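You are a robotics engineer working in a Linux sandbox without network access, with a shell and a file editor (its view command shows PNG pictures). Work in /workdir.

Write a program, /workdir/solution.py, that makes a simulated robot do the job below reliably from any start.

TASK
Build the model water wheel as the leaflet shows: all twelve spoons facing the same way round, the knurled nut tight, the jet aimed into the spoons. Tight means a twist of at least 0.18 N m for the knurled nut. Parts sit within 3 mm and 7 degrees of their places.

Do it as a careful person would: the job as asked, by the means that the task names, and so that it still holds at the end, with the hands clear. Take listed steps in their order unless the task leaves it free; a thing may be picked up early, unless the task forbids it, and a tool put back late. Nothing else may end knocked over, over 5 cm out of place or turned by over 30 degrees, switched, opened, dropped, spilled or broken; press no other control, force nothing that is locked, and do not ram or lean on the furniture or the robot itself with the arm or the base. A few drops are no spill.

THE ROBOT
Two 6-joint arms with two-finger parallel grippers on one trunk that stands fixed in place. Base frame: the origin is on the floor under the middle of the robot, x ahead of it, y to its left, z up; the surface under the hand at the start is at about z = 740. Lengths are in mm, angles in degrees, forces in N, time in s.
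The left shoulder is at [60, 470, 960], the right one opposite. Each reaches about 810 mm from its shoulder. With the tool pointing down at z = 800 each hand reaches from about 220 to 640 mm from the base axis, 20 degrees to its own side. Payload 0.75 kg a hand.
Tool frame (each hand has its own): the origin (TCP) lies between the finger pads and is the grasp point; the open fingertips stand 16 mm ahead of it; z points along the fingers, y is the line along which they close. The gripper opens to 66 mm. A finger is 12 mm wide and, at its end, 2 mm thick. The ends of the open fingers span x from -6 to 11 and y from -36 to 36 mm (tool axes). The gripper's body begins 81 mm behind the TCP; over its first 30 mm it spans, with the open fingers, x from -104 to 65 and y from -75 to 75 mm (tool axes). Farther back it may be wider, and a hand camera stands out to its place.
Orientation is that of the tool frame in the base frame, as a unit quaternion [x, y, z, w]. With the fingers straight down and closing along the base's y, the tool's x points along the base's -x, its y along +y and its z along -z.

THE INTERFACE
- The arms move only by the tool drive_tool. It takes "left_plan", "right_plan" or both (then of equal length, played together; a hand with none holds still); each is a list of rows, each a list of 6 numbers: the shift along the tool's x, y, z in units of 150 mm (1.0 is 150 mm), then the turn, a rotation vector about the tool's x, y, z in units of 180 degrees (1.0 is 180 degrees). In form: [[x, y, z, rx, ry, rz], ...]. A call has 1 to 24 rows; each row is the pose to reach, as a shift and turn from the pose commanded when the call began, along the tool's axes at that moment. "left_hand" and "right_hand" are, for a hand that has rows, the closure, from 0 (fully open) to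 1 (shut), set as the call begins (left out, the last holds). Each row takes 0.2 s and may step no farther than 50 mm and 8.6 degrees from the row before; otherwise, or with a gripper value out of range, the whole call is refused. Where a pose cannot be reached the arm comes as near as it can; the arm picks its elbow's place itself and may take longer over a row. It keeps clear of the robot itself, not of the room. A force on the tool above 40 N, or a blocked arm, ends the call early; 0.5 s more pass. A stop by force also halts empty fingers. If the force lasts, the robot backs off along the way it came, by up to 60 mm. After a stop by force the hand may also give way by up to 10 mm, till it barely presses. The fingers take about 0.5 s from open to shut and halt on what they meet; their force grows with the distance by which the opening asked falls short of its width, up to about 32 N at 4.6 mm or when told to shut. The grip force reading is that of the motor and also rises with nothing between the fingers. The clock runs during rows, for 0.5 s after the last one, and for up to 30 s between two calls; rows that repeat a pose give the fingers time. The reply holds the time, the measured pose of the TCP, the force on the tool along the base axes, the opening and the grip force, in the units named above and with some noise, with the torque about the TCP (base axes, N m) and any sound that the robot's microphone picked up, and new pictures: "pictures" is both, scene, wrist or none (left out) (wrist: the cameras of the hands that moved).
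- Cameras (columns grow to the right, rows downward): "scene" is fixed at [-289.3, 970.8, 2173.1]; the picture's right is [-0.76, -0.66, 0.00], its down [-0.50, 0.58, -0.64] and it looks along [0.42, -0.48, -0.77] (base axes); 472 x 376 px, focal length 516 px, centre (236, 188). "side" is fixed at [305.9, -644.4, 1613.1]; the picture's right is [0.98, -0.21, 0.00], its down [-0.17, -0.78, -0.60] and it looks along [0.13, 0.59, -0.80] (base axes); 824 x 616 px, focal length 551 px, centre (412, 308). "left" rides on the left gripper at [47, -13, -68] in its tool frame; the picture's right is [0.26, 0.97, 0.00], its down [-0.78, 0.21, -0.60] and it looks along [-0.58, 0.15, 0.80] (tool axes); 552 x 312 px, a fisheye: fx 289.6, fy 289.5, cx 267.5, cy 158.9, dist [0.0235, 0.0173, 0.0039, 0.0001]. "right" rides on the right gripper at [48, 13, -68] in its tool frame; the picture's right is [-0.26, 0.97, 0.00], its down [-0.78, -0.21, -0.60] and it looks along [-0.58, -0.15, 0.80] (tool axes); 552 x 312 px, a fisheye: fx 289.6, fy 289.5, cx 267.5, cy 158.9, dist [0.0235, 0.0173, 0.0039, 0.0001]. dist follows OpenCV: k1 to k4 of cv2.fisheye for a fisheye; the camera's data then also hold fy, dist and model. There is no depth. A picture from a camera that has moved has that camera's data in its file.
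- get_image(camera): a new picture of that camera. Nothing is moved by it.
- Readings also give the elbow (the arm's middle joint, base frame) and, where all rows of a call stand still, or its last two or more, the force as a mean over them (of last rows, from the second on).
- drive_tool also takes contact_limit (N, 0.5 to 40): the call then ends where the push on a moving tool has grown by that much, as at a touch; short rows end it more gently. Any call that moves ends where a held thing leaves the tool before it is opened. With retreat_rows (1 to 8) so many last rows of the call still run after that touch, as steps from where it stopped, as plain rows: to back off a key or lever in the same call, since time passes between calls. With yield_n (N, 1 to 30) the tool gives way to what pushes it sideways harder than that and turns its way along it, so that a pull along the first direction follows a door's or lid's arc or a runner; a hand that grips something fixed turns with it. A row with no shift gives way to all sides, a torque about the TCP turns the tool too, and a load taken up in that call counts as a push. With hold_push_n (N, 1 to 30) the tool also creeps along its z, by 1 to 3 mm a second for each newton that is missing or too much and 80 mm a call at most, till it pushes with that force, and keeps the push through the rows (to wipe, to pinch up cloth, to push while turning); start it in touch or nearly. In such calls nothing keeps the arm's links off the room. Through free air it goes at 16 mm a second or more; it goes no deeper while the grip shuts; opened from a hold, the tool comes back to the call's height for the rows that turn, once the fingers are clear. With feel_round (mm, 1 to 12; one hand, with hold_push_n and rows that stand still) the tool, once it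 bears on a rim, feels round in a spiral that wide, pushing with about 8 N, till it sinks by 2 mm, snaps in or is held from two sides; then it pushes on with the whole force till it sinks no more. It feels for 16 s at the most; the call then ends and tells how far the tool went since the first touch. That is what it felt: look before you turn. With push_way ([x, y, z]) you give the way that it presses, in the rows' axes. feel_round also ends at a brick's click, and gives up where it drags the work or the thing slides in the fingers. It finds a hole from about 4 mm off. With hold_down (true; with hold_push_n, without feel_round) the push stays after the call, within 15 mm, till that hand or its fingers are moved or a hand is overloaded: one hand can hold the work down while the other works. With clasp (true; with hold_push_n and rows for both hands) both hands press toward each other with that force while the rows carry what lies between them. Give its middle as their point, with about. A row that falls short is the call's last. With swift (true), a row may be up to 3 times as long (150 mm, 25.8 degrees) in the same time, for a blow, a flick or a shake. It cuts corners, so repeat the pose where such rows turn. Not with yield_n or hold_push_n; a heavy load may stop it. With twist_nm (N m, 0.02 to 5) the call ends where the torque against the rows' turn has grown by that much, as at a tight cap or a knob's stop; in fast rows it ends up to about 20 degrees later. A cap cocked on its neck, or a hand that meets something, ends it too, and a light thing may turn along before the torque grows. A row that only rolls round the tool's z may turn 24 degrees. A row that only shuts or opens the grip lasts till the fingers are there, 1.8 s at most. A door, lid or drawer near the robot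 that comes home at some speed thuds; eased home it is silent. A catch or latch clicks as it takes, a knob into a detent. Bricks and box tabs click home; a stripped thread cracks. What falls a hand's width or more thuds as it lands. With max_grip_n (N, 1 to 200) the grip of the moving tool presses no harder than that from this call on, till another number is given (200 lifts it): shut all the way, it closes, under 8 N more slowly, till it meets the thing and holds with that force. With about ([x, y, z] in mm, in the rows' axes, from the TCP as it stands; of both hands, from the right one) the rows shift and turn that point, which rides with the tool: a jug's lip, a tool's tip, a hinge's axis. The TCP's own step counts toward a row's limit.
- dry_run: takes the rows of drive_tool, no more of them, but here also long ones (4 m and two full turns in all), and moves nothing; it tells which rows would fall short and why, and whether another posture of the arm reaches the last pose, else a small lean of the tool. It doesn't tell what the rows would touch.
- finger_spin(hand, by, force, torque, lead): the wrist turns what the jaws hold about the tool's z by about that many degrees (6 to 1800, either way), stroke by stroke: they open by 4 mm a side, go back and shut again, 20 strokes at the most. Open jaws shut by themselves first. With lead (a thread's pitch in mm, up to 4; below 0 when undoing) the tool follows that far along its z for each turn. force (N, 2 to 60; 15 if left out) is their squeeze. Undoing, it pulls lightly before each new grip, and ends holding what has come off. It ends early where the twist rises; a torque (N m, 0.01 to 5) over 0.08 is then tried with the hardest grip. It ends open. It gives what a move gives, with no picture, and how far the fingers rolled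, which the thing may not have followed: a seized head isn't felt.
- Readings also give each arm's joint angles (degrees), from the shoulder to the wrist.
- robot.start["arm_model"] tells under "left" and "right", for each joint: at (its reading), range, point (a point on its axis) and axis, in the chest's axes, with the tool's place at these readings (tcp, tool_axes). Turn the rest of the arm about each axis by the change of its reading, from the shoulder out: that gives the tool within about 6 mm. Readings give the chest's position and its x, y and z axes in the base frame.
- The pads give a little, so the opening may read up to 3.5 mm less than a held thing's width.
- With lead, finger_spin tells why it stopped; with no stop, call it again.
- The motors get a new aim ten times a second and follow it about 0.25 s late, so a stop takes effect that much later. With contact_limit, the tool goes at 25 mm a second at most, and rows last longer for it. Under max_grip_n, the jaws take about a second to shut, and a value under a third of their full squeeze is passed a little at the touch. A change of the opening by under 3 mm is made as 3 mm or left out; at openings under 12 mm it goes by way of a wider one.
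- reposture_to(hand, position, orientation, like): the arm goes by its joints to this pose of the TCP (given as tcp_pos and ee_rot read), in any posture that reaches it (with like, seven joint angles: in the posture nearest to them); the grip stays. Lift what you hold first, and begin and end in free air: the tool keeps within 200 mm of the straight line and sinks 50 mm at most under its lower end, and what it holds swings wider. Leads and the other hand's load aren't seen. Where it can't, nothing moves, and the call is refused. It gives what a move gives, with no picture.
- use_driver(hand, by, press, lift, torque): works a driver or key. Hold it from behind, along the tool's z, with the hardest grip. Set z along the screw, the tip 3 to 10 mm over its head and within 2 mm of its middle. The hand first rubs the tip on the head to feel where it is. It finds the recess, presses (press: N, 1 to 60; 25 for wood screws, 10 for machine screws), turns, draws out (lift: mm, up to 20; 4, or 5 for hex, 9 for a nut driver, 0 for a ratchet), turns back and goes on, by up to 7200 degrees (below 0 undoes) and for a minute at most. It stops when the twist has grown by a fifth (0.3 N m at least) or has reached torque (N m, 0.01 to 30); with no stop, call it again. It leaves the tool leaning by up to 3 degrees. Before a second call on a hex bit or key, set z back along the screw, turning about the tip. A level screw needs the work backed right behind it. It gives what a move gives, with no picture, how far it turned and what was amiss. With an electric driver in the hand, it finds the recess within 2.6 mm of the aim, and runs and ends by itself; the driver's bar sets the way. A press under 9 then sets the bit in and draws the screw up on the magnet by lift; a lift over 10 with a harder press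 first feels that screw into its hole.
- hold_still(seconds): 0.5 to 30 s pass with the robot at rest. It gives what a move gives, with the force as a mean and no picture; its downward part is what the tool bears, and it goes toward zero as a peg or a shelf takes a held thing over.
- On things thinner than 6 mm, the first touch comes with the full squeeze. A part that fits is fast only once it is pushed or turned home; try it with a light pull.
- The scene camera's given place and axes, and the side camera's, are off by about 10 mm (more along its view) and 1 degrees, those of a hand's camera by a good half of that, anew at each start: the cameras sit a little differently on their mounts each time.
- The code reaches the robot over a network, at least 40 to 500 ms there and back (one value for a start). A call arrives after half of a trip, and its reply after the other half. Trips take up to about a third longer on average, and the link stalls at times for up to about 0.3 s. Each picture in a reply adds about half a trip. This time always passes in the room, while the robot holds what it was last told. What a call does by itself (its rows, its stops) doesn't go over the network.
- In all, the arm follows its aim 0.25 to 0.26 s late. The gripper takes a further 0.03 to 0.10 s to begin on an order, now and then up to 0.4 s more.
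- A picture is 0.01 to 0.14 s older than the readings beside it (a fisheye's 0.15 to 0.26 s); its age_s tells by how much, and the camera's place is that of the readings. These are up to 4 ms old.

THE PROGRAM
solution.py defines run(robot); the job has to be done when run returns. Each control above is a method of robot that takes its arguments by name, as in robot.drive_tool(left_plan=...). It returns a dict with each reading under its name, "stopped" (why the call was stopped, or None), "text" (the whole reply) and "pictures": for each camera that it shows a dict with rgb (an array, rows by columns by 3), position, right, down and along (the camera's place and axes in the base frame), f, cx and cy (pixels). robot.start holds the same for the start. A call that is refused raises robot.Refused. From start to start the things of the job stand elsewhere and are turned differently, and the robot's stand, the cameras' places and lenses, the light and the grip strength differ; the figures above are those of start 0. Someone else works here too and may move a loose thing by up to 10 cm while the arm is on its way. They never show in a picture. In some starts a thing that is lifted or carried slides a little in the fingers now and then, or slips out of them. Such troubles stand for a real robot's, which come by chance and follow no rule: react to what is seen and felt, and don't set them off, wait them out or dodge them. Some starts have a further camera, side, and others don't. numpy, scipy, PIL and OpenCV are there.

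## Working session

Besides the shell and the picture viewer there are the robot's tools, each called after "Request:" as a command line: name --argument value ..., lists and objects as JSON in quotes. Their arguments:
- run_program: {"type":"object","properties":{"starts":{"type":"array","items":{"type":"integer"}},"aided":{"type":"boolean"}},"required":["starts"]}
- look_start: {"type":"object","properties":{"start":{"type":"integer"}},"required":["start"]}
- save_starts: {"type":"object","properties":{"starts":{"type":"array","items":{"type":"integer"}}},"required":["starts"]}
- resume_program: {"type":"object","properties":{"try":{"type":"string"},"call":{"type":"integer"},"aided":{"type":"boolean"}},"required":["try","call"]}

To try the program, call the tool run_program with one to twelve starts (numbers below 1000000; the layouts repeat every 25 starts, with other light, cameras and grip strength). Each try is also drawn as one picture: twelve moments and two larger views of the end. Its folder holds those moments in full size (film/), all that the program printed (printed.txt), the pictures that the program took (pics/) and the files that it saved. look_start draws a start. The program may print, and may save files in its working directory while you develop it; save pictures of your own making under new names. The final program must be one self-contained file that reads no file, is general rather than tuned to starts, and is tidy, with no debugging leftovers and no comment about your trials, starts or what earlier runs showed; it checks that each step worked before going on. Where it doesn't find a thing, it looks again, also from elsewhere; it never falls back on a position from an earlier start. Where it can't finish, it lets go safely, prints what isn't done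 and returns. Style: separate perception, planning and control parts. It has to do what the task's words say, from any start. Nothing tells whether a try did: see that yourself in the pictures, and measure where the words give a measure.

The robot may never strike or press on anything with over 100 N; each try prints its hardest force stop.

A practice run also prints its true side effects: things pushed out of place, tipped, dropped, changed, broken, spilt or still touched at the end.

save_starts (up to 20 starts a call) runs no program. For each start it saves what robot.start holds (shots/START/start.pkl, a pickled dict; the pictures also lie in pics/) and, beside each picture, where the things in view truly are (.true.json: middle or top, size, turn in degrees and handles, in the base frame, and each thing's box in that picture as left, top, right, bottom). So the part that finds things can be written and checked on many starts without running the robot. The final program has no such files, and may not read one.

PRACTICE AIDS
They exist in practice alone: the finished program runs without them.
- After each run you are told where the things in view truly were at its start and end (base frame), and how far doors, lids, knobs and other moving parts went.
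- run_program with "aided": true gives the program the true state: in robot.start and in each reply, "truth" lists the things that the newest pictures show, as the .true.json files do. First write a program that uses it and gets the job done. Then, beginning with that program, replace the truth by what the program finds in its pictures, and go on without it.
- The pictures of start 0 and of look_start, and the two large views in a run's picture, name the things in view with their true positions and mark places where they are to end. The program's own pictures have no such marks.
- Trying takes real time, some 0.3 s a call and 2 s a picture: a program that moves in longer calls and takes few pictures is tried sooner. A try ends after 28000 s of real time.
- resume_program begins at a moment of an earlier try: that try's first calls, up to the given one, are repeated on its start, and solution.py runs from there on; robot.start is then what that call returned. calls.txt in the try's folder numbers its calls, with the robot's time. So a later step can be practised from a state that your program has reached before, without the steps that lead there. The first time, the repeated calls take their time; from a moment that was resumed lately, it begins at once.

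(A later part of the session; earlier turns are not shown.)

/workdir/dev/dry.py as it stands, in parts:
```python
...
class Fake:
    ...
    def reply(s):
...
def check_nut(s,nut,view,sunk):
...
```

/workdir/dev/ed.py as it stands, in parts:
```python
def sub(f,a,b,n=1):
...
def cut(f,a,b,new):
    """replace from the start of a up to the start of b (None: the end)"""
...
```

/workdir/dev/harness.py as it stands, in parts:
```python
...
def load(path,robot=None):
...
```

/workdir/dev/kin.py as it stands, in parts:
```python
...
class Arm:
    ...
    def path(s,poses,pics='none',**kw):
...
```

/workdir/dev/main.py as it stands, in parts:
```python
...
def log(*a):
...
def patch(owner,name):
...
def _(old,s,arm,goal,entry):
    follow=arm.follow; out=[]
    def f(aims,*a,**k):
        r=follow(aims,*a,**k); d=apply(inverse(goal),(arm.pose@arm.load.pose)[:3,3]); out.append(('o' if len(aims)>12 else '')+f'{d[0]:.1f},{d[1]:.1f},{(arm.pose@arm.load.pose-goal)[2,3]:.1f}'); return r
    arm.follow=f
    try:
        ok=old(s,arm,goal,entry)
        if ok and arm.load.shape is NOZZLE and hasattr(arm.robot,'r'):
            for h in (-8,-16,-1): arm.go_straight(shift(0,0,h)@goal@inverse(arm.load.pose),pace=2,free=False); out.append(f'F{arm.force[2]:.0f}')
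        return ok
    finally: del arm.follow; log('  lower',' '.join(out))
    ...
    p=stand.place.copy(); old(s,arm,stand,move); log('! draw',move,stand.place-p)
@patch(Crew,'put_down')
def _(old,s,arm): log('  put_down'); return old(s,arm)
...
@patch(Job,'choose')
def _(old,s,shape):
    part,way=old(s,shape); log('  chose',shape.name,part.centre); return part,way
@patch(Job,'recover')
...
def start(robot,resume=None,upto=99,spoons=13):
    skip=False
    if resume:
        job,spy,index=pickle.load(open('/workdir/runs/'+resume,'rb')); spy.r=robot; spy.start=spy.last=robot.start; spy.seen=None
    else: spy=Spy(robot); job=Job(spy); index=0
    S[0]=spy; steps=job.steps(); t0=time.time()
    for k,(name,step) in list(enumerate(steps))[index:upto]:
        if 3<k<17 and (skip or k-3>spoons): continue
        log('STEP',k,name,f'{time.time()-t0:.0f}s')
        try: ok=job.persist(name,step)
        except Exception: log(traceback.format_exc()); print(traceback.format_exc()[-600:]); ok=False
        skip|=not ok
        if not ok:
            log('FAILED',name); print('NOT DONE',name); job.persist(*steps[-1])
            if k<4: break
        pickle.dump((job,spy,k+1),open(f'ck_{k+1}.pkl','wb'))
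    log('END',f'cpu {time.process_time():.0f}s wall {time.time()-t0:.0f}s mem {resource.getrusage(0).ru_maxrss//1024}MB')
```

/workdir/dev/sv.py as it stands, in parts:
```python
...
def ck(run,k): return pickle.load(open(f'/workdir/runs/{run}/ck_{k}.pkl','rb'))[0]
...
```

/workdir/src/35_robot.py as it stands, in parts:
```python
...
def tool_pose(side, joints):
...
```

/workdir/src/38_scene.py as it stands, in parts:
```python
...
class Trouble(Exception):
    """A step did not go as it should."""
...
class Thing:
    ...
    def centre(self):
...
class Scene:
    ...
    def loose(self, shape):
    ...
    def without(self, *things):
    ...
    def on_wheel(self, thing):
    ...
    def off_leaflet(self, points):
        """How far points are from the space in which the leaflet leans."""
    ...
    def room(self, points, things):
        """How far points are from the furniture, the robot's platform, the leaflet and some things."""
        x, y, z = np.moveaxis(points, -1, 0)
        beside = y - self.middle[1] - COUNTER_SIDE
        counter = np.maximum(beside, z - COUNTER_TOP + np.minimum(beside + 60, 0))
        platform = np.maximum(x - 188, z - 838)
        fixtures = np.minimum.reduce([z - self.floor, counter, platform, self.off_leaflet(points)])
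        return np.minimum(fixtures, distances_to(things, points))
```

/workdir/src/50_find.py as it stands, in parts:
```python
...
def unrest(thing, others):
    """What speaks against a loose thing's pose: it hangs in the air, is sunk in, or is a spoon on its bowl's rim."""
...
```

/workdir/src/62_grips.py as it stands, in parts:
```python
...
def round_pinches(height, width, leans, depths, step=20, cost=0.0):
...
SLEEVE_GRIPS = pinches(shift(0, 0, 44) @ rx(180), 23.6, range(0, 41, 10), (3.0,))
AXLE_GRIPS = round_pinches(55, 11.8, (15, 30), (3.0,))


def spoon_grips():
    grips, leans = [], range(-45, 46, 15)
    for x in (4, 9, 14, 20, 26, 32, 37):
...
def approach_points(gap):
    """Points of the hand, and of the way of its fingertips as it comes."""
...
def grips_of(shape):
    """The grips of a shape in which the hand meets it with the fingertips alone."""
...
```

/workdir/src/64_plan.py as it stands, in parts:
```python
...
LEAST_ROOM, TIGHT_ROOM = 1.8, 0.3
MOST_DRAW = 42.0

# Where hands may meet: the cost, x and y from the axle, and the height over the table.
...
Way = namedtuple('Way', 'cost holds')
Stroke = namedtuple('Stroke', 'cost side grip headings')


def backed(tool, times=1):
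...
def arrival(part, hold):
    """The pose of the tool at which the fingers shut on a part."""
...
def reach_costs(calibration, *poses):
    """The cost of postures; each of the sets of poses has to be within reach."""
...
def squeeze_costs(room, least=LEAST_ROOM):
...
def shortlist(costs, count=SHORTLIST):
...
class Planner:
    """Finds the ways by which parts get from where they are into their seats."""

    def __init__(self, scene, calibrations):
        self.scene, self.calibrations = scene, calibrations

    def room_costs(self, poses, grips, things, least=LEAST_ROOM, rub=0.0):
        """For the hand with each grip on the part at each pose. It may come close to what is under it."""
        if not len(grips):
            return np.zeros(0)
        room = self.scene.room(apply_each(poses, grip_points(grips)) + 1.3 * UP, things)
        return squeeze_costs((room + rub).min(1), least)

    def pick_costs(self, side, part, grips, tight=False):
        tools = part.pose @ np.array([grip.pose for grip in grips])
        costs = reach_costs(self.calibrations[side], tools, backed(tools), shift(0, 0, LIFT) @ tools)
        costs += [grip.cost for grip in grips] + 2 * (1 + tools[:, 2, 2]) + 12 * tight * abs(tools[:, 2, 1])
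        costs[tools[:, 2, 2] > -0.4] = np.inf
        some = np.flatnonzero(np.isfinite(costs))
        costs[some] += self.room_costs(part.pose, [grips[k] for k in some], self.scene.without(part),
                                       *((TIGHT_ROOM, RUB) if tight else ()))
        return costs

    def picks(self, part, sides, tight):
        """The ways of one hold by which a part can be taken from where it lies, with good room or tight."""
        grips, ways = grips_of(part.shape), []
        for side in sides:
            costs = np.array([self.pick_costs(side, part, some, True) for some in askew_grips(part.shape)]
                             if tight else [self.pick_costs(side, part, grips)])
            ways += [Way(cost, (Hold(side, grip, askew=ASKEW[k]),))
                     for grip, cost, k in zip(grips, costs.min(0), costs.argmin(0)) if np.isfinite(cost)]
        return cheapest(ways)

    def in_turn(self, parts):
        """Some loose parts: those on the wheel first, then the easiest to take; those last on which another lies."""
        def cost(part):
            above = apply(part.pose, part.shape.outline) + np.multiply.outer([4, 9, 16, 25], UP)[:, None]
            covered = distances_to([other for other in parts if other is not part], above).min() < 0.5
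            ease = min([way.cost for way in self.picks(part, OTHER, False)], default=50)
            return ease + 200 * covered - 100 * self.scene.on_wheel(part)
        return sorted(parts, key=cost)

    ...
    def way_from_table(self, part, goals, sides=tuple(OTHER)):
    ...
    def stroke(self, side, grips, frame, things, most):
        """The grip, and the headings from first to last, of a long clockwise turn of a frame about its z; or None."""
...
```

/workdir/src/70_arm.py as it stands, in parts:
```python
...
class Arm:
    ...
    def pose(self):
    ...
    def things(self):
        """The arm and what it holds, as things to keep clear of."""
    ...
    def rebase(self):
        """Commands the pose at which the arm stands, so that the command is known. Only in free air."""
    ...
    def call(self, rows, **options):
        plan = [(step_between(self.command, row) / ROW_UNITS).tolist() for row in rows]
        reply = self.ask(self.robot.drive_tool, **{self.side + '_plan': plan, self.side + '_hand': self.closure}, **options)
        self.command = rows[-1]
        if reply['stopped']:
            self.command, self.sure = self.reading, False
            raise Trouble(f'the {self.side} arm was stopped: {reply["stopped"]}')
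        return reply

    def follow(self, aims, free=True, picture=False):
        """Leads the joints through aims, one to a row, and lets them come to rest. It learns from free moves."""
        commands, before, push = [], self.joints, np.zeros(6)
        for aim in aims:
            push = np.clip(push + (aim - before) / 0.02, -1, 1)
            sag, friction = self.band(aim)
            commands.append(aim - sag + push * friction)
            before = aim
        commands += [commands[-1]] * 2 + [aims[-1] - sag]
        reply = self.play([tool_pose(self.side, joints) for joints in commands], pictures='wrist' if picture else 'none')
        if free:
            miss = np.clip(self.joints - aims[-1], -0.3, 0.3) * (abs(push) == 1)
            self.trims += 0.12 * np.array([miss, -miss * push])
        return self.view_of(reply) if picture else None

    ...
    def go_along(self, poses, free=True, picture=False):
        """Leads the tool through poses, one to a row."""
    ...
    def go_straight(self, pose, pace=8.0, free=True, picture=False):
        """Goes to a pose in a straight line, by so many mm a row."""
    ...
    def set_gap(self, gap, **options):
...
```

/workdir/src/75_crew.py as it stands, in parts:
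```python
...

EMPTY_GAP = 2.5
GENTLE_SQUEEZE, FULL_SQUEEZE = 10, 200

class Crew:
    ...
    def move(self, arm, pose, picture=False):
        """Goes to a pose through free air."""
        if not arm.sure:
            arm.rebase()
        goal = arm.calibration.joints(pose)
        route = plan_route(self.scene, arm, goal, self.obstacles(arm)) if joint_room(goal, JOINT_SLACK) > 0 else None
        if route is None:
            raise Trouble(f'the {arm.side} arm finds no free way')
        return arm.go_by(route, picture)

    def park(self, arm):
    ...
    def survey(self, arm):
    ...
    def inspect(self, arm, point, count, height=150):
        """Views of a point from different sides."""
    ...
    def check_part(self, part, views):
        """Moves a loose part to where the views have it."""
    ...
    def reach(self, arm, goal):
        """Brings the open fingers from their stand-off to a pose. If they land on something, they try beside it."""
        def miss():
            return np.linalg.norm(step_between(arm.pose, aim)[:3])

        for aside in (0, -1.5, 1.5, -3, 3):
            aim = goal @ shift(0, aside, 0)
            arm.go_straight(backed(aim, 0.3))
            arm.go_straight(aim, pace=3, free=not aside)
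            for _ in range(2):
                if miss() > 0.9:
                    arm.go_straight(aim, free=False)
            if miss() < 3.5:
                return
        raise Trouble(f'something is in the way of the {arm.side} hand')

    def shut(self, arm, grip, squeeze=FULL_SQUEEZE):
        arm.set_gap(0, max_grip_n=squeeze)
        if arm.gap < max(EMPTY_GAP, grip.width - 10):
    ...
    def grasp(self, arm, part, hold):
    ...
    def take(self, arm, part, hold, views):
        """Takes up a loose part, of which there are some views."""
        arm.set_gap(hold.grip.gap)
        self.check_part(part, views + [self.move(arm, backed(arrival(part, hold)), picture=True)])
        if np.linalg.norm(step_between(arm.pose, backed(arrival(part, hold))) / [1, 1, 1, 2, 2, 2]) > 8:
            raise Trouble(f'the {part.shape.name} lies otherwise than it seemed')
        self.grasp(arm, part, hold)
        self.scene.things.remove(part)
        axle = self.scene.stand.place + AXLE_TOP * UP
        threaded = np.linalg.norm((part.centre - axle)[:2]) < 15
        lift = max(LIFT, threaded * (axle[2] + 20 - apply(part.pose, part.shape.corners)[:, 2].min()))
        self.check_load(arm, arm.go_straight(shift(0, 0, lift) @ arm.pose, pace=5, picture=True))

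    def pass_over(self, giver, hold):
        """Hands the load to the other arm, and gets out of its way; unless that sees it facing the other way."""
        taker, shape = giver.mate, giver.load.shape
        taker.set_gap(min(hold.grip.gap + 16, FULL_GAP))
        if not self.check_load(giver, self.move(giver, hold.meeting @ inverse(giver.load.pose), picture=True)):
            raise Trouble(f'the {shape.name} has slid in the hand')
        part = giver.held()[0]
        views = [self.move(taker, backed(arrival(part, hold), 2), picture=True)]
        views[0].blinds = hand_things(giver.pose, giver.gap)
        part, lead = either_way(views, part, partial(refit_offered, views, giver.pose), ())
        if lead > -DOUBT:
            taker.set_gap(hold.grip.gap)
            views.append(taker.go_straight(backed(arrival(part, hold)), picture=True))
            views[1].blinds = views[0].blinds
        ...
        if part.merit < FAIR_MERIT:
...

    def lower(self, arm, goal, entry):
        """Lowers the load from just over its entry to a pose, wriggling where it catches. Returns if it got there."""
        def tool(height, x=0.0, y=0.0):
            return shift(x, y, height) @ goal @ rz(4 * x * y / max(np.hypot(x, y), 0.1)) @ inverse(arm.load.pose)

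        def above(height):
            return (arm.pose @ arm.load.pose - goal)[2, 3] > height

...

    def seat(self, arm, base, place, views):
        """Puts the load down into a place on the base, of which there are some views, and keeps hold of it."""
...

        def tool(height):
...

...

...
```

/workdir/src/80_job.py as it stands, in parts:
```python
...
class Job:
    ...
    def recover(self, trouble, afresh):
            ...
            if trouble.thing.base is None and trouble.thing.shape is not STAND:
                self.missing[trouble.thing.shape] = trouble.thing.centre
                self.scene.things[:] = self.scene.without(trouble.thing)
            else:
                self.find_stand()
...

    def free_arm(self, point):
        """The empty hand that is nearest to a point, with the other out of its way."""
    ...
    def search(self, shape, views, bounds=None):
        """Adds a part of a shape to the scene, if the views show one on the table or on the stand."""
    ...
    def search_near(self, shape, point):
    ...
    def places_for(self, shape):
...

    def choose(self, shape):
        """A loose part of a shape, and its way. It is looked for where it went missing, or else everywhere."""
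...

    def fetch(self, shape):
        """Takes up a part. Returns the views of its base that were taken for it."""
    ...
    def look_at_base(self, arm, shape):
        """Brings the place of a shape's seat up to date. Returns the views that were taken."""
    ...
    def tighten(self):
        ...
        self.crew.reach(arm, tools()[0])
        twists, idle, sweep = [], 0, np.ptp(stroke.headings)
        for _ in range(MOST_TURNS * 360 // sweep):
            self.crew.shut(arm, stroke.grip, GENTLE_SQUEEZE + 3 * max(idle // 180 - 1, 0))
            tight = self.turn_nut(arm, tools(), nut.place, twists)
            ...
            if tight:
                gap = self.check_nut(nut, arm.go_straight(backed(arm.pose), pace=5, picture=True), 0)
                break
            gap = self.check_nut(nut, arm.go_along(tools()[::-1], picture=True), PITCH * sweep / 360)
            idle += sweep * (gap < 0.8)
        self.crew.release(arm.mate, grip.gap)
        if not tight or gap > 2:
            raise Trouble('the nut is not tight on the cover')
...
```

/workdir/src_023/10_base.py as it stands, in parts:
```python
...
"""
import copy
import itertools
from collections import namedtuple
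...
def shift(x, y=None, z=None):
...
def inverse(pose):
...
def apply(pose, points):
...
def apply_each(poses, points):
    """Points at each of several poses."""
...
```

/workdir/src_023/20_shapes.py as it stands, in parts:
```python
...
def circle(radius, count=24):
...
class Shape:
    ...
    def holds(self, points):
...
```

```bash
cd /workdir; for d in runs/02[34]_start*; do echo -n "$(basename $d): "; awk '/tighten the nut/{f=1} /fit the pulley/{f=0} f&&/shut . gap/{printf "%.1f ",$5} f&&/nut gap/{printf "(%.1f) ",$4}' $d/log.txt | tail -c 130; echo; done; export OMP_NUM_THREADS=1 OPENBLAS_NUM_THREADS=1; python3 dev/m.py 024_start38 "o0633*,o0647*,o0667*,o0707*" 2 760
```

```text
023_start0: .5 (6.3) 46.7 (5.8) 46.2 (5.1) 46.5 (4.4) 46.7 (3.8) 43.7 (3.0) 46.7 (2.4) 46.5 (1.8) 46.5 (1.6) 46.2 (0.7) 46.7 (0.6) 46.5 (0.7) 
023_start1: 3 (0.5) 43.3 (-0.2) 43.3 (0.4) 43.3 (-1.7) 43.8 4.8 45.1 (0.0) 45.5 5.1 45.1 (0.1) 45.3 (-1.2) 45.3 (-0.5) 45.8 (0.5) 45.5 (-2.6) 
023_start11: 43.3 (0.3) 43.3 (0.3) 43.3 (0.4) 43.3 (0.4) 43.3 6.0 44.8 (1.4) 45.1 (0.5) 45.6 (0.2) 45.3 (0.4) 45.9 (0.6) 45.1 (1.8) 45.2 (0.2) 
023_start16:  (3.8) 46.4 (3.1) 46.4 (2.4) 46.4 (1.9) 43.4 (1.2) 46.4 (0.6) 46.6 (0.0) 43.2 (-0.1) 46.4 (-0.1) 44.8 (0.0) 44.6 (0.1) 44.4 (0.4) 
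023_start20: .5 (4.9) 46.5 (4.2) 46.9 (3.7) 43.6 (2.8) 46.5 (2.2) 46.5 (1.6) 46.5 (1.0) 46.5 (0.3) 46.5 (0.0) 46.9 (0.1) 46.9 (0.1) 46.9 (0.1) 
023_start22: .5 (5.5) 46.4 (4.9) 46.4 (4.2) 43.2 (3.6) 46.4 (3.2) 46.4 (2.6) 43.8 (1.8) 46.4 (0.9) 46.7 (0.2) 43.2 (0.2) 44.9 (0.3) 44.9 (0.7) 
023_start3: (5.2) 46.4 (4.6) 46.4 (4.0) 46.7 (3.2) 46.4 (2.8) 46.4 (1.9) 46.7 (1.3) 46.4 (1.0) 46.4 (0.1) 46.7 (-0.3) 43.3 (-0.2) 44.8 (-0.1) 
023_start5: .2 (5.8) 46.2 (5.1) 46.5 (4.5) 46.5 (3.9) 46.2 (3.4) 46.5 (2.3) 46.5 (1.7) 46.5 (1.0) 46.2 (0.3) 46.5 (0.3) 46.5 (0.1) 46.5 (0.2) 
023_start7: 5.5 (0.6) 43.7 5.0 47.0 (1.1) 47.0 (0.3) 47.0 (0.1) 47.5 (-0.4) 46.8 (0.4) 46.6 (1.1) 46.6 (0.8) 46.6 (0.3) 46.4 (1.2) 46.3 (1.0) 
023_start8: .5 (4.8) 46.5 (3.9) 46.8 (3.4) 43.4 (2.7) 46.5 (2.2) 46.5 (1.5) 46.5 (1.4) 46.5 (0.6) 46.5 (0.1) 46.2 (0.3) 46.5 (0.5) 46.5 (0.4) 
024_start27: .7 (7.1) 43.3 (6.2) 46.6 (5.5) 46.9 (5.0) 45.2 (4.4) 46.6 (3.7) 46.6 (3.1) 46.6 (2.5) 46.4 (1.9) 46.6 (1.5) 46.6 (1.0) 46.9 (0.4) 
024_start29: 
024_start31: 2 (5.3) 43.2 (3.9) 43.2 (3.5) 43.5 (3.6) 43.2 (2.9) 43.2 (2.6) 43.2 (3.8) 43.2 (1.8) 43.2 (1.0) 43.2 (1.5) 46.5 (1.1) 46.8 (-0.7) 
024_start34: .3 (6.4) 43.9 (5.9) 46.5 (5.6) 46.3 (4.7) 46.5 (3.9) 46.5 (3.2) 46.5 (2.6) 46.5 (2.3) 45.2 (1.5) 46.5 (1.4) 46.5 (1.1) 46.3 (1.1) 
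024_start35: 4 (7.2) 46.8 (6.6) 43.5 (6.0) 46.4 (5.6) 46.6 (4.8) 46.4 (4.0) 46.6 (3.4) 46.4 (2.9) 43.5 (2.4) 46.4 (1.6) 46.6 (1.1) 43.3 (-1.2) 
024_start37:  (5.5) 46.5 (4.8) 46.2 (4.1) 46.9 (3.4) 43.9 (2.8) 46.5 (2.2) 46.5 (1.6) 46.5 (0.9) 46.5 (0.4) 46.5 (0.3) 46.2 (-1.4) 45.2 (-1.0) 
024_start38: 5.0) 46.6 (4.5) 46.5 (3.9) 46.0 (3.3) 46.5 (2.9) 46.5 (2.2) 46.5 (1.5) 46.6 (0.9) 46.5 (3.8) 5.4 43.6 (2.3) 44.2 (2.0) 44.5 (1.8) 
024_start39: 5 (4.8) 46.5 (5.0) 43.4 (4.4) 46.5 (4.2) 46.9 (3.2) 43.9 (2.6) 46.4 (1.8) 46.8 (1.1) 46.5 (1.1) 43.8 (-1.6) 44.5 (0.5) 44.5 (0.7) 
024_start40: .4 (6.4) 43.8 (5.8) 46.7 (5.0) 46.4 (4.5) 44.4 (3.9) 46.7 (3.2) 46.4 (2.6) 46.4 (1.8) 46.7 (1.1) 43.2 (1.2) 46.4 (0.8) 46.4 (1.1) 
024_start42: .6 (6.6) 46.3 (5.9) 46.4 (5.3) 46.6 (4.8) 43.7 (4.1) 46.6 (3.5) 46.4 (2.9) 43.4 (2.1) 46.6 (1.5) 46.3 (0.9) 46.4 (0.3) 43.7 (0.8) 
024_start43: .0 (6.9) 46.5 (6.6) 46.5 (6.0) 43.4 (5.6) 46.5 (5.1) 46.5 (4.5) 46.0 (3.8) 46.8 (3.2) 43.9 (2.5) 46.3 (1.7) 46.8 (1.1) 43.4 (1.3) 
024_start44: .7 (7.0) 45.8 (6.1) 46.6 (5.7) 46.6 (4.8) 46.2 (4.3) 46.7 (3.5) 43.4 (2.8) 46.6 (0.8) 46.2 (2.0) 44.2 (1.2) 46.6 (0.2) 46.2 (0.7) 
```

View /workdir/v/a.png

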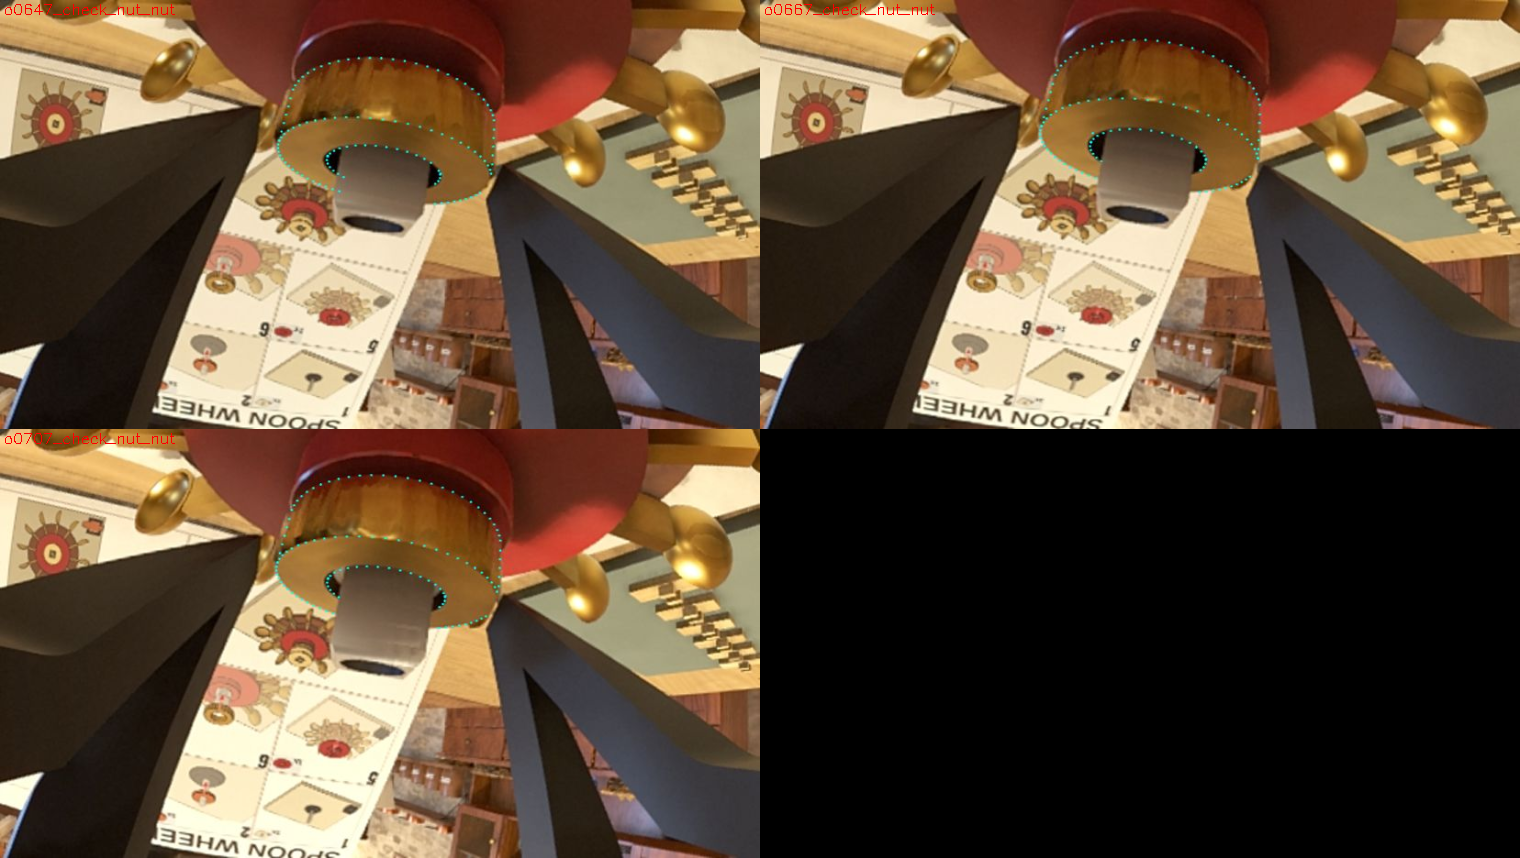

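```bash
cd /workdir; for d in runs/024_start*; do echo "$(basename $d): $(grep 'nut gap' $d/log.txt | tail -2 | sed -E 's/^[0-9]+ +nut gap//; s/twists//' | tr '\n' '|')"; done
```

```text
024_start27:  1.02  7 3 6 -9 -7 -3 26 -5 6 6 28 -16| 0.37  -15 7 34 -24 -1 4 35 -26|
024_start29: 
024_start31:  1.08  16 -23 33 -31 -17 13 8 -13 -1 -12| -0.74  10 -17 36 -29|
024_start34:  1.15  3 -12 -1 -7 19 -25 -0 -8 -12 14 28 -29| 1.09  26 -23 2 -6 21 -17 6 -5 -1 -4 39 -25|
024_start35:  1.14  7 -10 -3 2 -3 -2 0 -10 6 -4 -1 -10| -1.23  45 -26 13 -10 -6 8 29 -26|
024_start37:  -1.45  35 -21 23 -12 17 -16 13 -7 29 -19 3 -7| -0.98  32 -43|
024_start38:  2.04  24 -24 -2 8 18 -19 34 -13 16 3| 1.78  30 -36|
024_start39:  0.53  17 -9 -3 10 26 -15 -11 23 11 -15 -6 -1| 0.68  33 -33|
024_start40:  0.79  5 -6 16 -10 10 -4 23 -24 20 -18 0 -1| 1.07  -5 0 32 -29|
024_start42:  0.28  -6 5 6 -7 21 -11 -9 -3 39 -24 28 -8| 0.80  11 -14 3 -1 25 -26|
024_start43:  1.15  -4 -13 2 -14 3 2 6 -7 5 -10 6 6| 1.33  12 -4 2 -12 39 -42|
024_start44:  0.23  2 -12 6 -7 7 -7 -3 -2 12 -6 -0 -12| 0.65  -8 2 11 -5 45 -43|
```

```bash
cd /workdir; cat solution.py | head -40; ls runs | tail -8; grep -rh -o -i ".\{0,160\}out of reach.\{0,260\}" runs/*/printed.txt 2>/dev/null | head -5; cat dev/ed.py; cat dev/dry.py | head -80
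```

```text
import sys,re; sys.path[:0]=['/workdir/dev']
from lib import *
def run(robot):
    crew=Crew(robot); a=crew.arms[LEFT]; j,gap=pickle.load(open('/workdir/v/j275.pkl','rb'))
    a.rebase(); a.set_gap(gap); p=tool_pose(LEFT,j)
    a.go_by([solve_joints(LEFT,shift(40,0,100)@p)]); a.go_by([j])
    r=a.play([p@shift(0,0,z) for z in (10,20,30)]); print({k:v for k,v in r.items() if 'left_' not in k and 'right_' not in k and k not in('truth','text')}); print(r['text'][:200],'...',r['text'][-500:])
    a.rebase(); a.go_by([solve_joints(LEFT,shift(40,0,100)@p)]); a.go_by([solve_joints(LEFT,shift(330,380,950)@pointing(-15,0,0))])
    rng=np.random.default_rng(int(robot.start['left_tcp_pos'][0]*10)); out=[]
    while len(out)<220:
        x,y=rng.uniform(205,290),rng.uniform(60,600); t=shift(x,y,758)@rz(rng.uniform(0,360)); lean=rng.uniform(0,40); t=t@ry(180-lean)@rz(rng.uniform(0,360))
        rows=[shift(d,0,0.5*d)@t for d in np.arange(110,-1,-5)]; J=solve_joints(LEFT,np.array(rows))
        if joint_room(J).min()<0: continue
        P=apply(t,hand_points(gap)); room=np.maximum(P[:,0]-188,P[:,2]-838).min()
        if not -10<room<70: continue
        txt=robot.dry_run(left_plan=[(step_between(a.command,q)/ROW_UNITS).tolist() for q in [shift(0,0,60)@rows[0]]+rows])['text']
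        out.append((rows,txt))
    pickle.dump(out,open('probe.pkl','wb')); print(sum('short' in t for _,t in out))
024_start39
024_start40
024_start42
024_start43
024_start44
025_start34
026_start12
026_start34
{'stopped': None, 'clock': 13.0, 'left hand out of reach, approached as far as the arm can': "row 3 (row 3: the arm would meet the robot's body; short by 8.0 mm and 0.0 degrees)", "left joints allow a turn about the tool's z of": [10.0, -330.0], 'chest position': [-0.1, 0.2, 960.0], 'chest axes': [[1.0, 0.0, 0.0], 
{'stopped': None, 'clock': 14.2, 'left hand out of reach, approached as far as the arm can': "row 3 (row 3: the arm would meet the robot's body; short by 9.0 mm and 0.0 degrees)", "left joints allow a turn about the tool's z of": [10.0, -330.0], 'chest position': [0.1, -0.0, 960.0], 'chest axes': [[1.0, 0.0, 0.0], 
def sub(f,a,b,n=1):
    f=__import__('glob').glob('/workdir/src/'+f+'*')[0] if f.isdigit() else '/workdir/'+f; s=open(f).read(); assert s.count(a)>=1,(f,a); assert n==0 or s.count(a)==1,('many',f,a); open(f,'w').write(s.replace(a,b))
def cut(f,a,b,new):
    """replace from the start of a up to the start of b (None: the end)"""
    f=__import__('glob').glob('/workdir/src/'+f+'*')[0] if f.isdigit() else '/workdir/'+f; s=open(f).read(); i=s.index(a); j=len(s) if b is None else s.index(b,i+1); open(f,'w').write(s[:i]+new+s[j:])
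"""dry run of the whole Job with an ideal robot and no perception"""
import os; os.chdir('/tmp')
from main import *
import main
OUT=[]; main.log=lambda *a:OUT.append(' '.join(str(np.round(x,1) if isinstance(x,(np.ndarray,float)) else x) for x in a))
class Fake:
    class Refused(Exception): pass
    def __init__(s,C):
        s.cmd={k:shift(330,-300*INWARD[k],1000)@pointing(0,0,0) for k in OTHER}; s.gap={k:66. for k in OTHER}; s.width=dict(s.gap); s.n=s.rows=s.pics=0; s.job=None; s.hits=[]
        s.start=s.reply(); s.start['pictures']={k:(lambda c:dict(position=c[:3,3],right=c[:3,0],down=c[:3,1],along=c[:3,2]))(s.meas(k)@C[k].mount) for k in OTHER}
    def meas(s,k):
        j=solve_joints(k,s.cmd[k]); m=s.job.arms[k].load.shape.mass if s.job and s.job.arms[k].load else 0; return tool_pose(k,j+sag_and_friction(k,j,m)[0])
    def reply(s):
        s.n+=1; r={'stopped':None,'text':''}
        for k in OTHER:
            p=s.meas(k); r.update({k+'_tcp_pos':p[:3,3],k+'_ee_rot':Rotation.from_matrix(p[:3,:3]).as_quat(),k+'_finger_gap':s.gap[k],k+'_contact_force':[0,0,0],k+'_ft_torque':[0,0,0]})
        return r
    def drive_tool(s,**a):
        for k in OTHER:
            if k+'_plan' in a:
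                rows=[s.cmd[k]@nudge(np.array(r)*ROW_UNITS) for r in a[k+'_plan']]; assert len(rows)<=24; s.rows+=len(rows)
                J=solve_joints(k,np.array(rows)); lo=np.array([-175,-104,2,-175,3,-175]); hi=np.array([175,70,178,175,126,175])
                if not np.all((J>lo)&(J<hi)): main.log('!RANGE',k,J.min(0),J.max(0))
                s.cmd[k]=rows[-1]; s.gap[k]=66*(1-a[k+'_hand']) if a[k+'_hand']<1 else s.width[k]
        s.pics+=a.get('pictures')=='wrist'
        return s.reply()
    def reposture_to(s,hand,position,like,orientation):
        s.cmd[hand]=shift(position); s.cmd[hand][:3,:3]=Rotation.from_quat(orientation).as_matrix(); return s.reply()
    def hold_still(s,seconds): return s.reply()
    def get_image(s,camera): return s.reply()
class V:
    def __init__(s,arm): s.calibration=arm.calibration; s.tool=arm.pose
Arm.view_of=lambda s,r:V(s)
Crew.check_base=Crew.check_part=lambda *a,**k:None
Crew.check_load=lambda *a:True
lib.refit_seated=lambda v,sh,g,s:(Thing(sh,g),np.inf); lib.refit=lambda v,t,*a:t; lib.either_way=lambda v,t,*a:(t,np.inf); lib.refit_square=lambda v,h,s:h.pose
@patch(Crew,'shut')
def _(old,s,arm,grip,*a): arm.robot.width[arm.side]=grip.width; return old(s,arm,grip,*a)
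def check_nut(s,nut,view,sunk):
    h=max(apply(inverse(nut.base.pose),nut.place)[2]-sunk,43.85); nut.pose=nut.base.pose@shift(0,0,h); F.tight=h<43.9; return h-43.85
Job.check_nut=check_nut
Arm.twist_about=lambda s,p:F.tight*(0.3 if s.gap>20 else -0.3)
@patch(Crew,'move')
def _(old,s,arm,pose,*a,**k):
    if arm.load is not None and arm.load.shape.mass>0.1 or arm.load is not None and arm.load.shape is COVER:
        r=plan_route(s.scene,arm,arm.calibration.joints(pose),s.obstacles(arm)) or []; P=[arm.joints]+r
        t=max([angle_between((arm.calibration.tool(j)@arm.load.pose)[:3,2],UP) for a_,b_ in zip(P,P[1:]) for j in np.linspace(a_,b_,20)],default=0)
        if t>20: main.log('!TILT',arm.load.shape.name,round(t))
    return old(s,arm,pose,*a,**k)
for st in map(int,sys.argv[1:]):
    _,C,sc,P=load_scene(st); F=Fake(C); F.tight=False; job=Job(F); F.job=job; OUT.clear(); t=time.time()
    for k in C: job.arms[k].calibration.errors=C[k].errors
    job.scene.__dict__.update(sc.__dict__); job.stand_home=sc.all(STAND)[0].place.copy(); job.search=lambda *a:False; done=[]; lib.ATTEMPTS=3; lib.print=lambda *a:main.log('!',*a)
    for name,step in job.steps()[1:]:
        main.log('STEP',name,F.n)
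        if name=='check the spoons' and len(job.scene.seated(SPOON))<12: continue
        if not job.persist(name,step): main.log('!FAILED',name)
    open(f'/workdir/v/dry{st}.txt','w').write('\n'.join(OUT))
    print(st,f'{time.time()-t:.0f}s calls {F.n} rows {F.rows} pics {F.pics} turns',sum('turn_wheel' in l for l in OUT),'; '.join(dict.fromkeys(l for l in OUT if l[0]=='!'))[:400],flush=True)
```

```bash
cd /workdir; cp -r src src_024; grep -n "outline" src/20_shapes.py; grep -n -A14 "^def unrest" src/50_find.py; cat > /tmp/e1.py <<'EOF'
import sys; sys.path[:0]=['/workdir/dev']
from ed import *
sub('10',"import copy\n","import contextlib\nimport copy\n")
# refused moves
sub('70','''        if reply['stopped']:
            self.command, self.sure = self.reading, False
            raise Trouble(f'the {self.side} arm was stopped: {reply["stopped"]}')
''','''        if reply['stopped'] or 'out of reach' in reply['text']:
            self.command, self.sure = self.reading, False
            raise Trouble(f'the {self.side} arm was stopped: {reply["stopped"] or "out of reach"}')
''')
sub('70','''        if free:
            miss =''','''        if free and np.linalg.norm((self.reading - tool_pose(self.side, aims[-1]))[:3, 3]) > 20:
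            self.sure = False
            raise Trouble(f'the {self.side} arm did not get where it should')
        if free:
            miss =''')
sub('75','''        if not arm.sure:
            arm.rebase()
''','''        if not arm.sure:
            with contextlib.suppress(Trouble):
                arm.rebase()
''')
sub('38',"""        \"\"\"How far points are from the furniture, the robot's platform, the leaflet and some things.\"\"\"""","""        \"\"\"How far points are from the furniture, the robot's body, the leaflet and some things.\"\"\"""")
sub('38','''        platform = np.maximum(x - 188, z - 838)
        fixtures = np.minimum.reduce([z - self.floor, counter, platform, self.off_leaflet(points)])''','''        platform = np.maximum(x - 196, z - 848)
        shoulders = np.maximum.reduce([x - 174, abs(abs(y) - SHOULDERS[LEFT][1]) - 112, z - 915])
        fixtures = np.minimum.reduce([z - self.floor, counter, platform, shoulders, self.off_leaflet(points)])''')
# picks that were tried
sub('64','''    """Finds the ways by which parts get from where they are into their seats."""

    def __init__(self, scene, calibrations):
        self.scene, self.calibrations = scene, calibrations
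''','''    """Finds the ways by which parts get from where they are into their seats.

    tried holds the poses of the tool at which it has reached for a part. If one is still there, that did not work.
    """

    def __init__(self, scene, calibrations):
        self.scene, self.calibrations, self.tried = scene, calibrations, []

    def repeat_costs(self, tools):
        apart = (tools[:, None] @ shift(PINCH) - np.reshape(self.tried, (-1, 4, 4)) @ shift(PINCH)) / [0.5, 0.5, 0.5, 8]
        return 6 * np.exp(-np.square(apart).sum((2, 3))).sum(1)
''')
sub('64',"+ 12 * tight * abs(tools[:, 2, 1])\n","+ 12 * tight * abs(tools[:, 2, 1])\n        costs += self.repeat_costs(tools)\n")
sub('64',"Hold(side, grip, askew=ASKEW[k])","Hold(side, grip, askew=ASKEW[k] if tight else STRAIGHT)")
sub('75','''        self.grasp(arm, part, hold)
        self.scene.things.remove(part)''','''        self.planner.tried.append(arrival(part, hold))
        self.grasp(arm, part, hold)
        self.scene.things.remove(part)''')
# drag
sub('64',"Stroke = namedtuple('Stroke', 'cost side grip headings')\n","Stroke = namedtuple('Stroke', 'cost side grip headings')\nDrag = namedtuple('Drag', 'cost side tool move')\n")
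sub('64',"MOST_DRAW = 42.0\n","MOST_DRAW, DRAG_LENGTH = 42.0, 20.0\n")
sub('64','''    def in_turn(self, parts):''','''    def drag_move(self, part):
        """The level move of a part, through free room, after which it is easiest to take; or None."""
        others, points = self.scene.without(part), apply(part.pose, part.shape.outline) + 3 * UP
        least = min(self.scene.room(points, others).min() - 0.5, 1)
        low, high = self.scene.bounds + [[15], [-15]]
        found = []
        for move in np.c_[circle(DRAG_LENGTH, 12), np.zeros(12)]:
            moved, ends = part.at(shift(move) @ part.pose), (points + move)[:, :2]
            if (self.scene.room(points + np.outer([0.2, 0.5, 1], move)[:, None], others).min() > least
                    and (low < ends).all() and (ends < high).all() and unrest(moved, others) < unrest(part, others) + 0.05):
                costs = [self.pick_costs(side, moved, grips_of(part.shape), others=others) for side in OTHER]
                found.append((np.sort(np.concatenate(costs))[:4].mean(), move))
        return min((item for item in found if np.isfinite(item[0])), key=lambda item: item[0], default=(0, None))[1]

    def drag(self, part):
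        """How shut fingertips, pressed on the middle of a part, can draw it to where it can be gripped; or None."""
        move = None if self.scene.on_wheel(part) else self.drag_move(part)
        if move is None:
            return None
        points = apply(part.pose, part.shape.points)
        merits = points[:, 2] - np.linalg.norm((points - part.centre)[:, :2], axis=1) / 2
        top = np.r_[part.centre[:2], points[merits.argmax(), 2]]
        tools = np.array([shift(top) @ grip.pose for grip in PRESS_GRIPS])
        hands = apply_each(tools, approach_points(0)) + 2 * UP
        room = self.scene.room(np.array([hands, hands + move]), self.scene.without(part)).min((0, 2))
        common = squeeze_costs(room, 1.0) + self.repeat_costs(tools) + [grip.cost for grip in PRESS_GRIPS]
        found = []
        for side in OTHER:
            costs = common + reach_costs(self.calibrations[side], tools, backed(tools), shift(move) @ tools)
            found += [Drag(costs[k], side, tools[k], move) for k in shortlist(costs, 1)]
        return min(found, key=lambda item: item.cost, default=None)

    def in_turn(self, parts):''')
sub('64',"    def pick_costs(self, side, part, grips, tight=False):\n","    def pick_costs(self, side, part, grips, tight=False, others=None):\n")
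sub('64',"[grips[k] for k in some], self.scene.without(part),\n","[grips[k] for k in some], others or self.scene.without(part),\n")
sub('62',"AXLE_GRIPS = round_pinches(55, 11.8, (15, 30), (3.0,))\n","AXLE_GRIPS = round_pinches(55, 11.8, (15, 30), (3.0,))\n\n# The fingertips set down on the origin.\nPRESS_GRIPS = round_pinches(0, 0, (0, 15, 30), (0.0,), 30)\n")
sub('75','''    def pass_over(self''','''    def drag(self, arm, part, drag):
        """Presses the shut fingertips on a loose part, and draws it along."""
        arm.set_gap(0)
        self.move(arm, backed(drag.tool))
        self.planner.tried.append(drag.tool)
        arm.go_straight(backed(drag.tool, 0.2))
        for move in (np.zeros(3), drag.move):
            arm.go_straight(shift(move - DRAG_PRESS * UP) @ drag.tool, pace=2, free=False)
        part.pose = shift(drag.move) @ part.pose
        arm.go_straight(shift(drag.move + LIFT * UP) @ drag.tool, pace=5)

    def pass_over(self''')
sub('75',"EMPTY_GAP = 2.5\n","EMPTY_GAP, DRAG_PRESS = 2.5, 5.0\n")
cut('80',"    def choose(self, shape):","    def fetch(self",'''    def choose(self, shape, drags=2):
        """A loose part of a shape, and its way. It is looked for where it went missing, or else everywhere.

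        If there is little room for the fingers round it, it is drawn clear first, so many times at the most.
        """
        if shape in self.missing:
            self.search_near(shape, self.missing.pop(shape))
        if not self.scene.loose(shape) and not self.search(shape, self.survey()):
            raise Trouble(f'no {shape.name} is to be seen')
        for part in self.planner.in_turn(self.scene.loose(shape)):
            way = self.planner.way_from_table(part, self.places_for(shape))
            if drags and not (way and way.holds[0].askew is STRAIGHT) and self.draw_clear(part):
                return self.choose(shape, drags - 1)
            if way:
                return part, way
        part = self.scene.loose(shape)[0]
        self.look_at_base(self.free_arm(self.places_for(shape)[0, :3, 3]), shape)
        self.crew.check_part(part, self.crew.inspect(self.free_arm(part.centre), part.centre, 3))
        raise Trouble(f'the hands cannot get at the {shape.name}')

    def draw_clear(self, part):
        """Draws a loose part to where there is more room round it. Returns whether there was a way to try that."""
        drag = self.planner.drag(part)
        if drag is None:
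            return False
        arm = self.arms[drag.side]
        self.crew.park(arm.mate)
        self.crew.check_part(part, self.crew.inspect(arm, part.centre, 2))
        drag = self.planner.drag(part)
        if drag and drag.side == arm.side:
            self.crew.drag(arm, part, drag)
            self.lose(part)
        return True

    def lose(self, part):
        """Notes that a loose part has to be looked for."""
        self.missing[part.shape] = part.centre
        self.scene.things[:] = self.scene.without(part)

''')
sub('80','''                self.missing[trouble.thing.shape] = trouble.thing.centre
                self.scene.things[:] = self.scene.without(trouble.thing)
''','''                self.lose(trouble.thing)
''')
# nut gap
sub('80',"        twists, idle, sweep = [], 0, np.ptp(stroke.headings)","        twists, gaps, sweep = [], [], np.ptp(stroke.headings)")
sub('80',"            self.crew.shut(arm, stroke.grip, GENTLE","            idle = sweep * sum(gap < 0.8 for gap in gaps)\n            self.crew.shut(arm, stroke.grip, GENTLE")
sub('80',"                gap = self.check_nut(nut, arm.go_straight(backed(arm.pose), pace=5, picture=True), 0)\n","                gaps.append(self.check_nut(nut, arm.go_straight(backed(arm.pose), pace=5, picture=True), 0))\n")
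sub('80',"""            gap = self.check_nut(nut, arm.go_along(tools()[::-1], picture=True), PITCH * sweep / 360)
            idle += sweep * (gap < 0.8)
""","""            gaps.append(self.check_nut(nut, arm.go_along(tools()[::-1], picture=True), PITCH * sweep / 360))
""")
sub('80',"if not tight or gap > 2:","if not tight or min(gaps[-2:]) > 2:")
# lower: keep the wriggle centred while the part is on the rim
cut('75',"        def above(height):","    def seat(",'''        def miss():
            return (arm.pose @ arm.load.pose - goal)[:3, 3]

        arm.go_straight(tool(entry + 2), pace=2)
        for height in np.linspace(entry - 4, -2, int(entry / 9) + 2):
            arm.go_straight(tool(height), pace=2, free=False)
            middle = np.zeros(2)
            for radius in (0.8, 1.5, 2.2):
                if miss()[2] > max(height + 2.5, 1.8):
                    middle -= 0.5 * miss()[:2] * (miss()[2] > entry - 1.5)
                    arm.go_along([tool(height, *point, middle) for point in (*circle(radius, 12), (0, 0))], free=False)
            if miss()[2] > max(height, 0) + 3.5:
                return False
        return True

''')
sub('75','''        def tool(height, x=0.0, y=0.0):
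            return shift(x, y, height) @ goal @ rz(4 * x * y / max(np.hypot(x, y), 0.1)) @ inverse(arm.load.pose)
''','''        def tool(height, x=0.0, y=0.0, middle=(0.0, 0.0)):
            twist = 4 * x * y / max(np.hypot(x, y), 0.1)
            return shift(middle[0] + x, middle[1] + y, height) @ goal @ rz(twist) @ inverse(arm.load.pose)
''')
sub('dev/main.py','''        if ok and arm.load.shape is NOZZLE and hasattr(arm.robot,'r'):
            for h in (-8,-16,-1): arm.go_straight(shift(0,0,h)@goal@inverse(arm.load.pose),pace=2,free=False); out.append(f'F{arm.force[2]:.0f}')
''','')
sub('dev/main.py',"def _(old,s,shape):\n    part,way=old(s,shape)","def _(old,s,shape,*a):\n    part,way=old(s,shape,*a)")
sub('dev/main.py',"@patch(Crew,'put_down')","""@patch(Crew,'drag')
def _(old,s,arm,part,drag):
    follow=arm.follow; out=[]
    def f(aims,*a,**k):
        r=follow(aims,*a,**k); out.append(str(np.round((arm.pose-drag.tool)[:3,3],1))); return r
    arm.follow=f; c=part.centre
    try: old(s,arm,part,drag)
    finally: del arm.follow; log('! drag',arm.side[0],c,drag.move,'cost',float(drag.cost),' '.join(out[2:-1]))
@patch(Crew,'put_down')""")
EOF
python3 /tmp/e1.py; cat dev/sv.py; dev/lg.sh 024 34 890 900 200;  dev/lg.sh 024 37 822 831 200
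```

```text
59:    """An outline with holes, drawn out along z."""
172:    def outline(self):
168:def unrest(thing, others):
169-    """What speaks against a loose thing's pose: it hangs in the air, is sunk in, or is a spoon on its bowl's rim."""
170-    points = apply(thing.pose, thing.shape.skin)
171-    gap = min(points[:, 2].min() - TABLE, distances_to(others, points).min())
172-    return 0.025 * np.clip(max(gap - 3, -gap - 1.5), 0, 8) + 0.04 * (thing.shape is SPOON and thing.pose[2, 1] > 0.8)
173-
174-
175-def find_landmark(views, shape, bounds):
176-    """The rack, the tray or the stand, flat on the table."""
177-    chart = Chart(views, TABLE + (19 if shape is STAND else MAT), np.array(bounds), 4.0)
178-    found = []
179-    for _, guess in proposals([chart], shape, turned([rx(0)], 3, 180), 3, 20):
180-        near = best_views(views, guess.centre, 8)
181-        for yaw in (0, 90, 180, 270):
182-            pose = shift(*guess.centre[:2], TABLE) @ rz(heading(guess.pose[:2, 0]) + yaw)
from main import *
def ck(run,k): return pickle.load(open(f'/workdir/runs/{run}/ck_{k}.pkl','rb'))[0]
def survey_of(run,count=18):
    job=ck(run,1); V=[]
    for side in (RIGHT,LEFT):
        C=Calibration(side,job.arms[side].calibration.mount); n=len(survey_poses(C))
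        fs=sorted(glob.glob(f'/workdir/runs/{run}/pics/*_{side}.json'),key=lambda f:int(f.split('/')[-1].split('_')[0]))[1:n+1]
        for f in fs:
            j=json.load(open(f)); c=shift(j['position']); c[:3,:3]=Rotation.from_matrix(np.c_[j['right'],j['down'],j['along']]).as_matrix()
            j['rgb']=cv2.imread(f[:-4]+'png')[...,::-1]; V.append(View(j,C,solve_joints(side,c@inverse(C.mount)),66.0))
    return V,job
898 lower -0.3,1.1,22.3 -0.4,-0.4,9.6 -0.0,-0.2,8.7 0.0,-0.4,7.8 o0.2,-0.2,1.8 0.1,-0.1,3.0 o0.1,0.0,1.6 0.4,0.1,1.5 F9 1.5,0.0,0.1 F18 1.0,-0.2,0.5 F-2
900 seated nozzle l 1 m 1.09 [-0.9 -0.8 1. -1.4 0.8 0.7] lead 20
900 STEP 22 take the hands away
824 lower 0.3,-0.8,18.8 -0.6,-0.3,13.9 0.5,0.3,11.1 0.4,0.3,4.9 0.6,0.3,2.2 o0.5,0.2,2.1 o0.5,0.2,2.1 o0.8,0.2,1.9 0.8,0.4,1.8 F12 2.6,0.6,-0.9 F21 2.1,0.1,-0.8 F-3
826 seated nozzle l 1 m 1.03 [0.4 -0.1 0.9 1.4 -1.2 -0.5] lead 5
830 base stand l 2 m 1.12 [0.5 -0.4 0.3 -0.1 -0. -0.1] 
830 seated nozzle l 2 m 1.06 [-0.3 -0.1 0.4 0.3 -1.6 -0.9] lead 21
830 STEP 22 take the hands away
831 END cpu 136s wall 3910s mem 336MB
```

```bash
cd /workdir; export OMP_NUM_THREADS=1 OPENBLAS_NUM_THREADS=1; grep STEP runs/024_start44/log.txt | sed -n 13,17p; sed -i "s/    S\[0\]=spy; steps=job.steps()/    job.planner.__dict__.setdefault('tried',[])\n    S[0]=spy; steps=job.steps()/" dev/main.py; cat > dev/t47.py <<'EOF'
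import os; os.chdir('/tmp')
from sv import *
import main; main.log=lambda *a:None
for run,k in (('024_start44',14),('024_start44',15),('024_start38',4),('024_start34',4),('024_start42',4),('024_start37',4)):
    job=ck(run,k); job.planner.tried=[]; P=job.planner
    for part in job.scene.loose(SPOON):
        t=time.time(); w=P.way_from_table(part,job.places_for(SPOON))
        if w and w.holds[0].askew is STRAIGHT: continue
        d=P.drag(part); print(run,k,np.round(part.centre),np.round(part.pose[2,:3],2),w and round(w.cost,1),d and (round(d.cost,1),d.side,np.round(d.move),np.round(d.tool[:3,2],2)),f'{time.time()-t:.1f}s',flush=True)
EOF
cd dev; python3 t47.py
```

```text
399 STEP 12 fit spoon 9 1488s
423 STEP 13 fit spoon 10 1579s
485 STEP 14 fit spoon 11 1762s
698 STEP 17 fit the cover 2386s
723 STEP 18 fit the nut 2483s
024_start44 14 [346. 304. 746.] [ 0. -1. -0.] 13.9 (np.float64(0.2), 'left', array([-10., -17.,   0.]), array([ 0.  ,  0.26, -0.97])) 3.9s
024_start44 14 [350. 201. 749.] [ 0.05 -0.62  0.78] 11.2 (np.float64(0.1), 'left', array([-20.,   0.,   0.]), array([-0.,  0., -1.])) 0.9s
024_start44 15 [365. 304. 746.] [ 0.   -1.   -0.03] None None 1.0s
024_start44 15 [371. 195. 748.] [0.04 1.   0.08] None None 1.0s
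024_start34 4 [232. 321. 747.] [ 0.01 -1.    0.  ] 10.9 None 1.3s
024_start34 4 [515. 399. 746.] [ 0.01 -1.    0.03] 16.3 (np.float64(0.2), 'left', array([-10.,  17.,   0.]), array([ 0., -0., -1.])) 7.1s
024_start42 4 [300. 190. 749.] [ 0.01 -0.75  0.66] 13.8 None 1.6s
024_start42 4 [463. 456. 746.] [ 0.02 -1.    0.07] 10.8 (np.float64(0.1), 'left', array([17., 10.,  0.]), array([ 0., -0., -1.])) 1.5s
```

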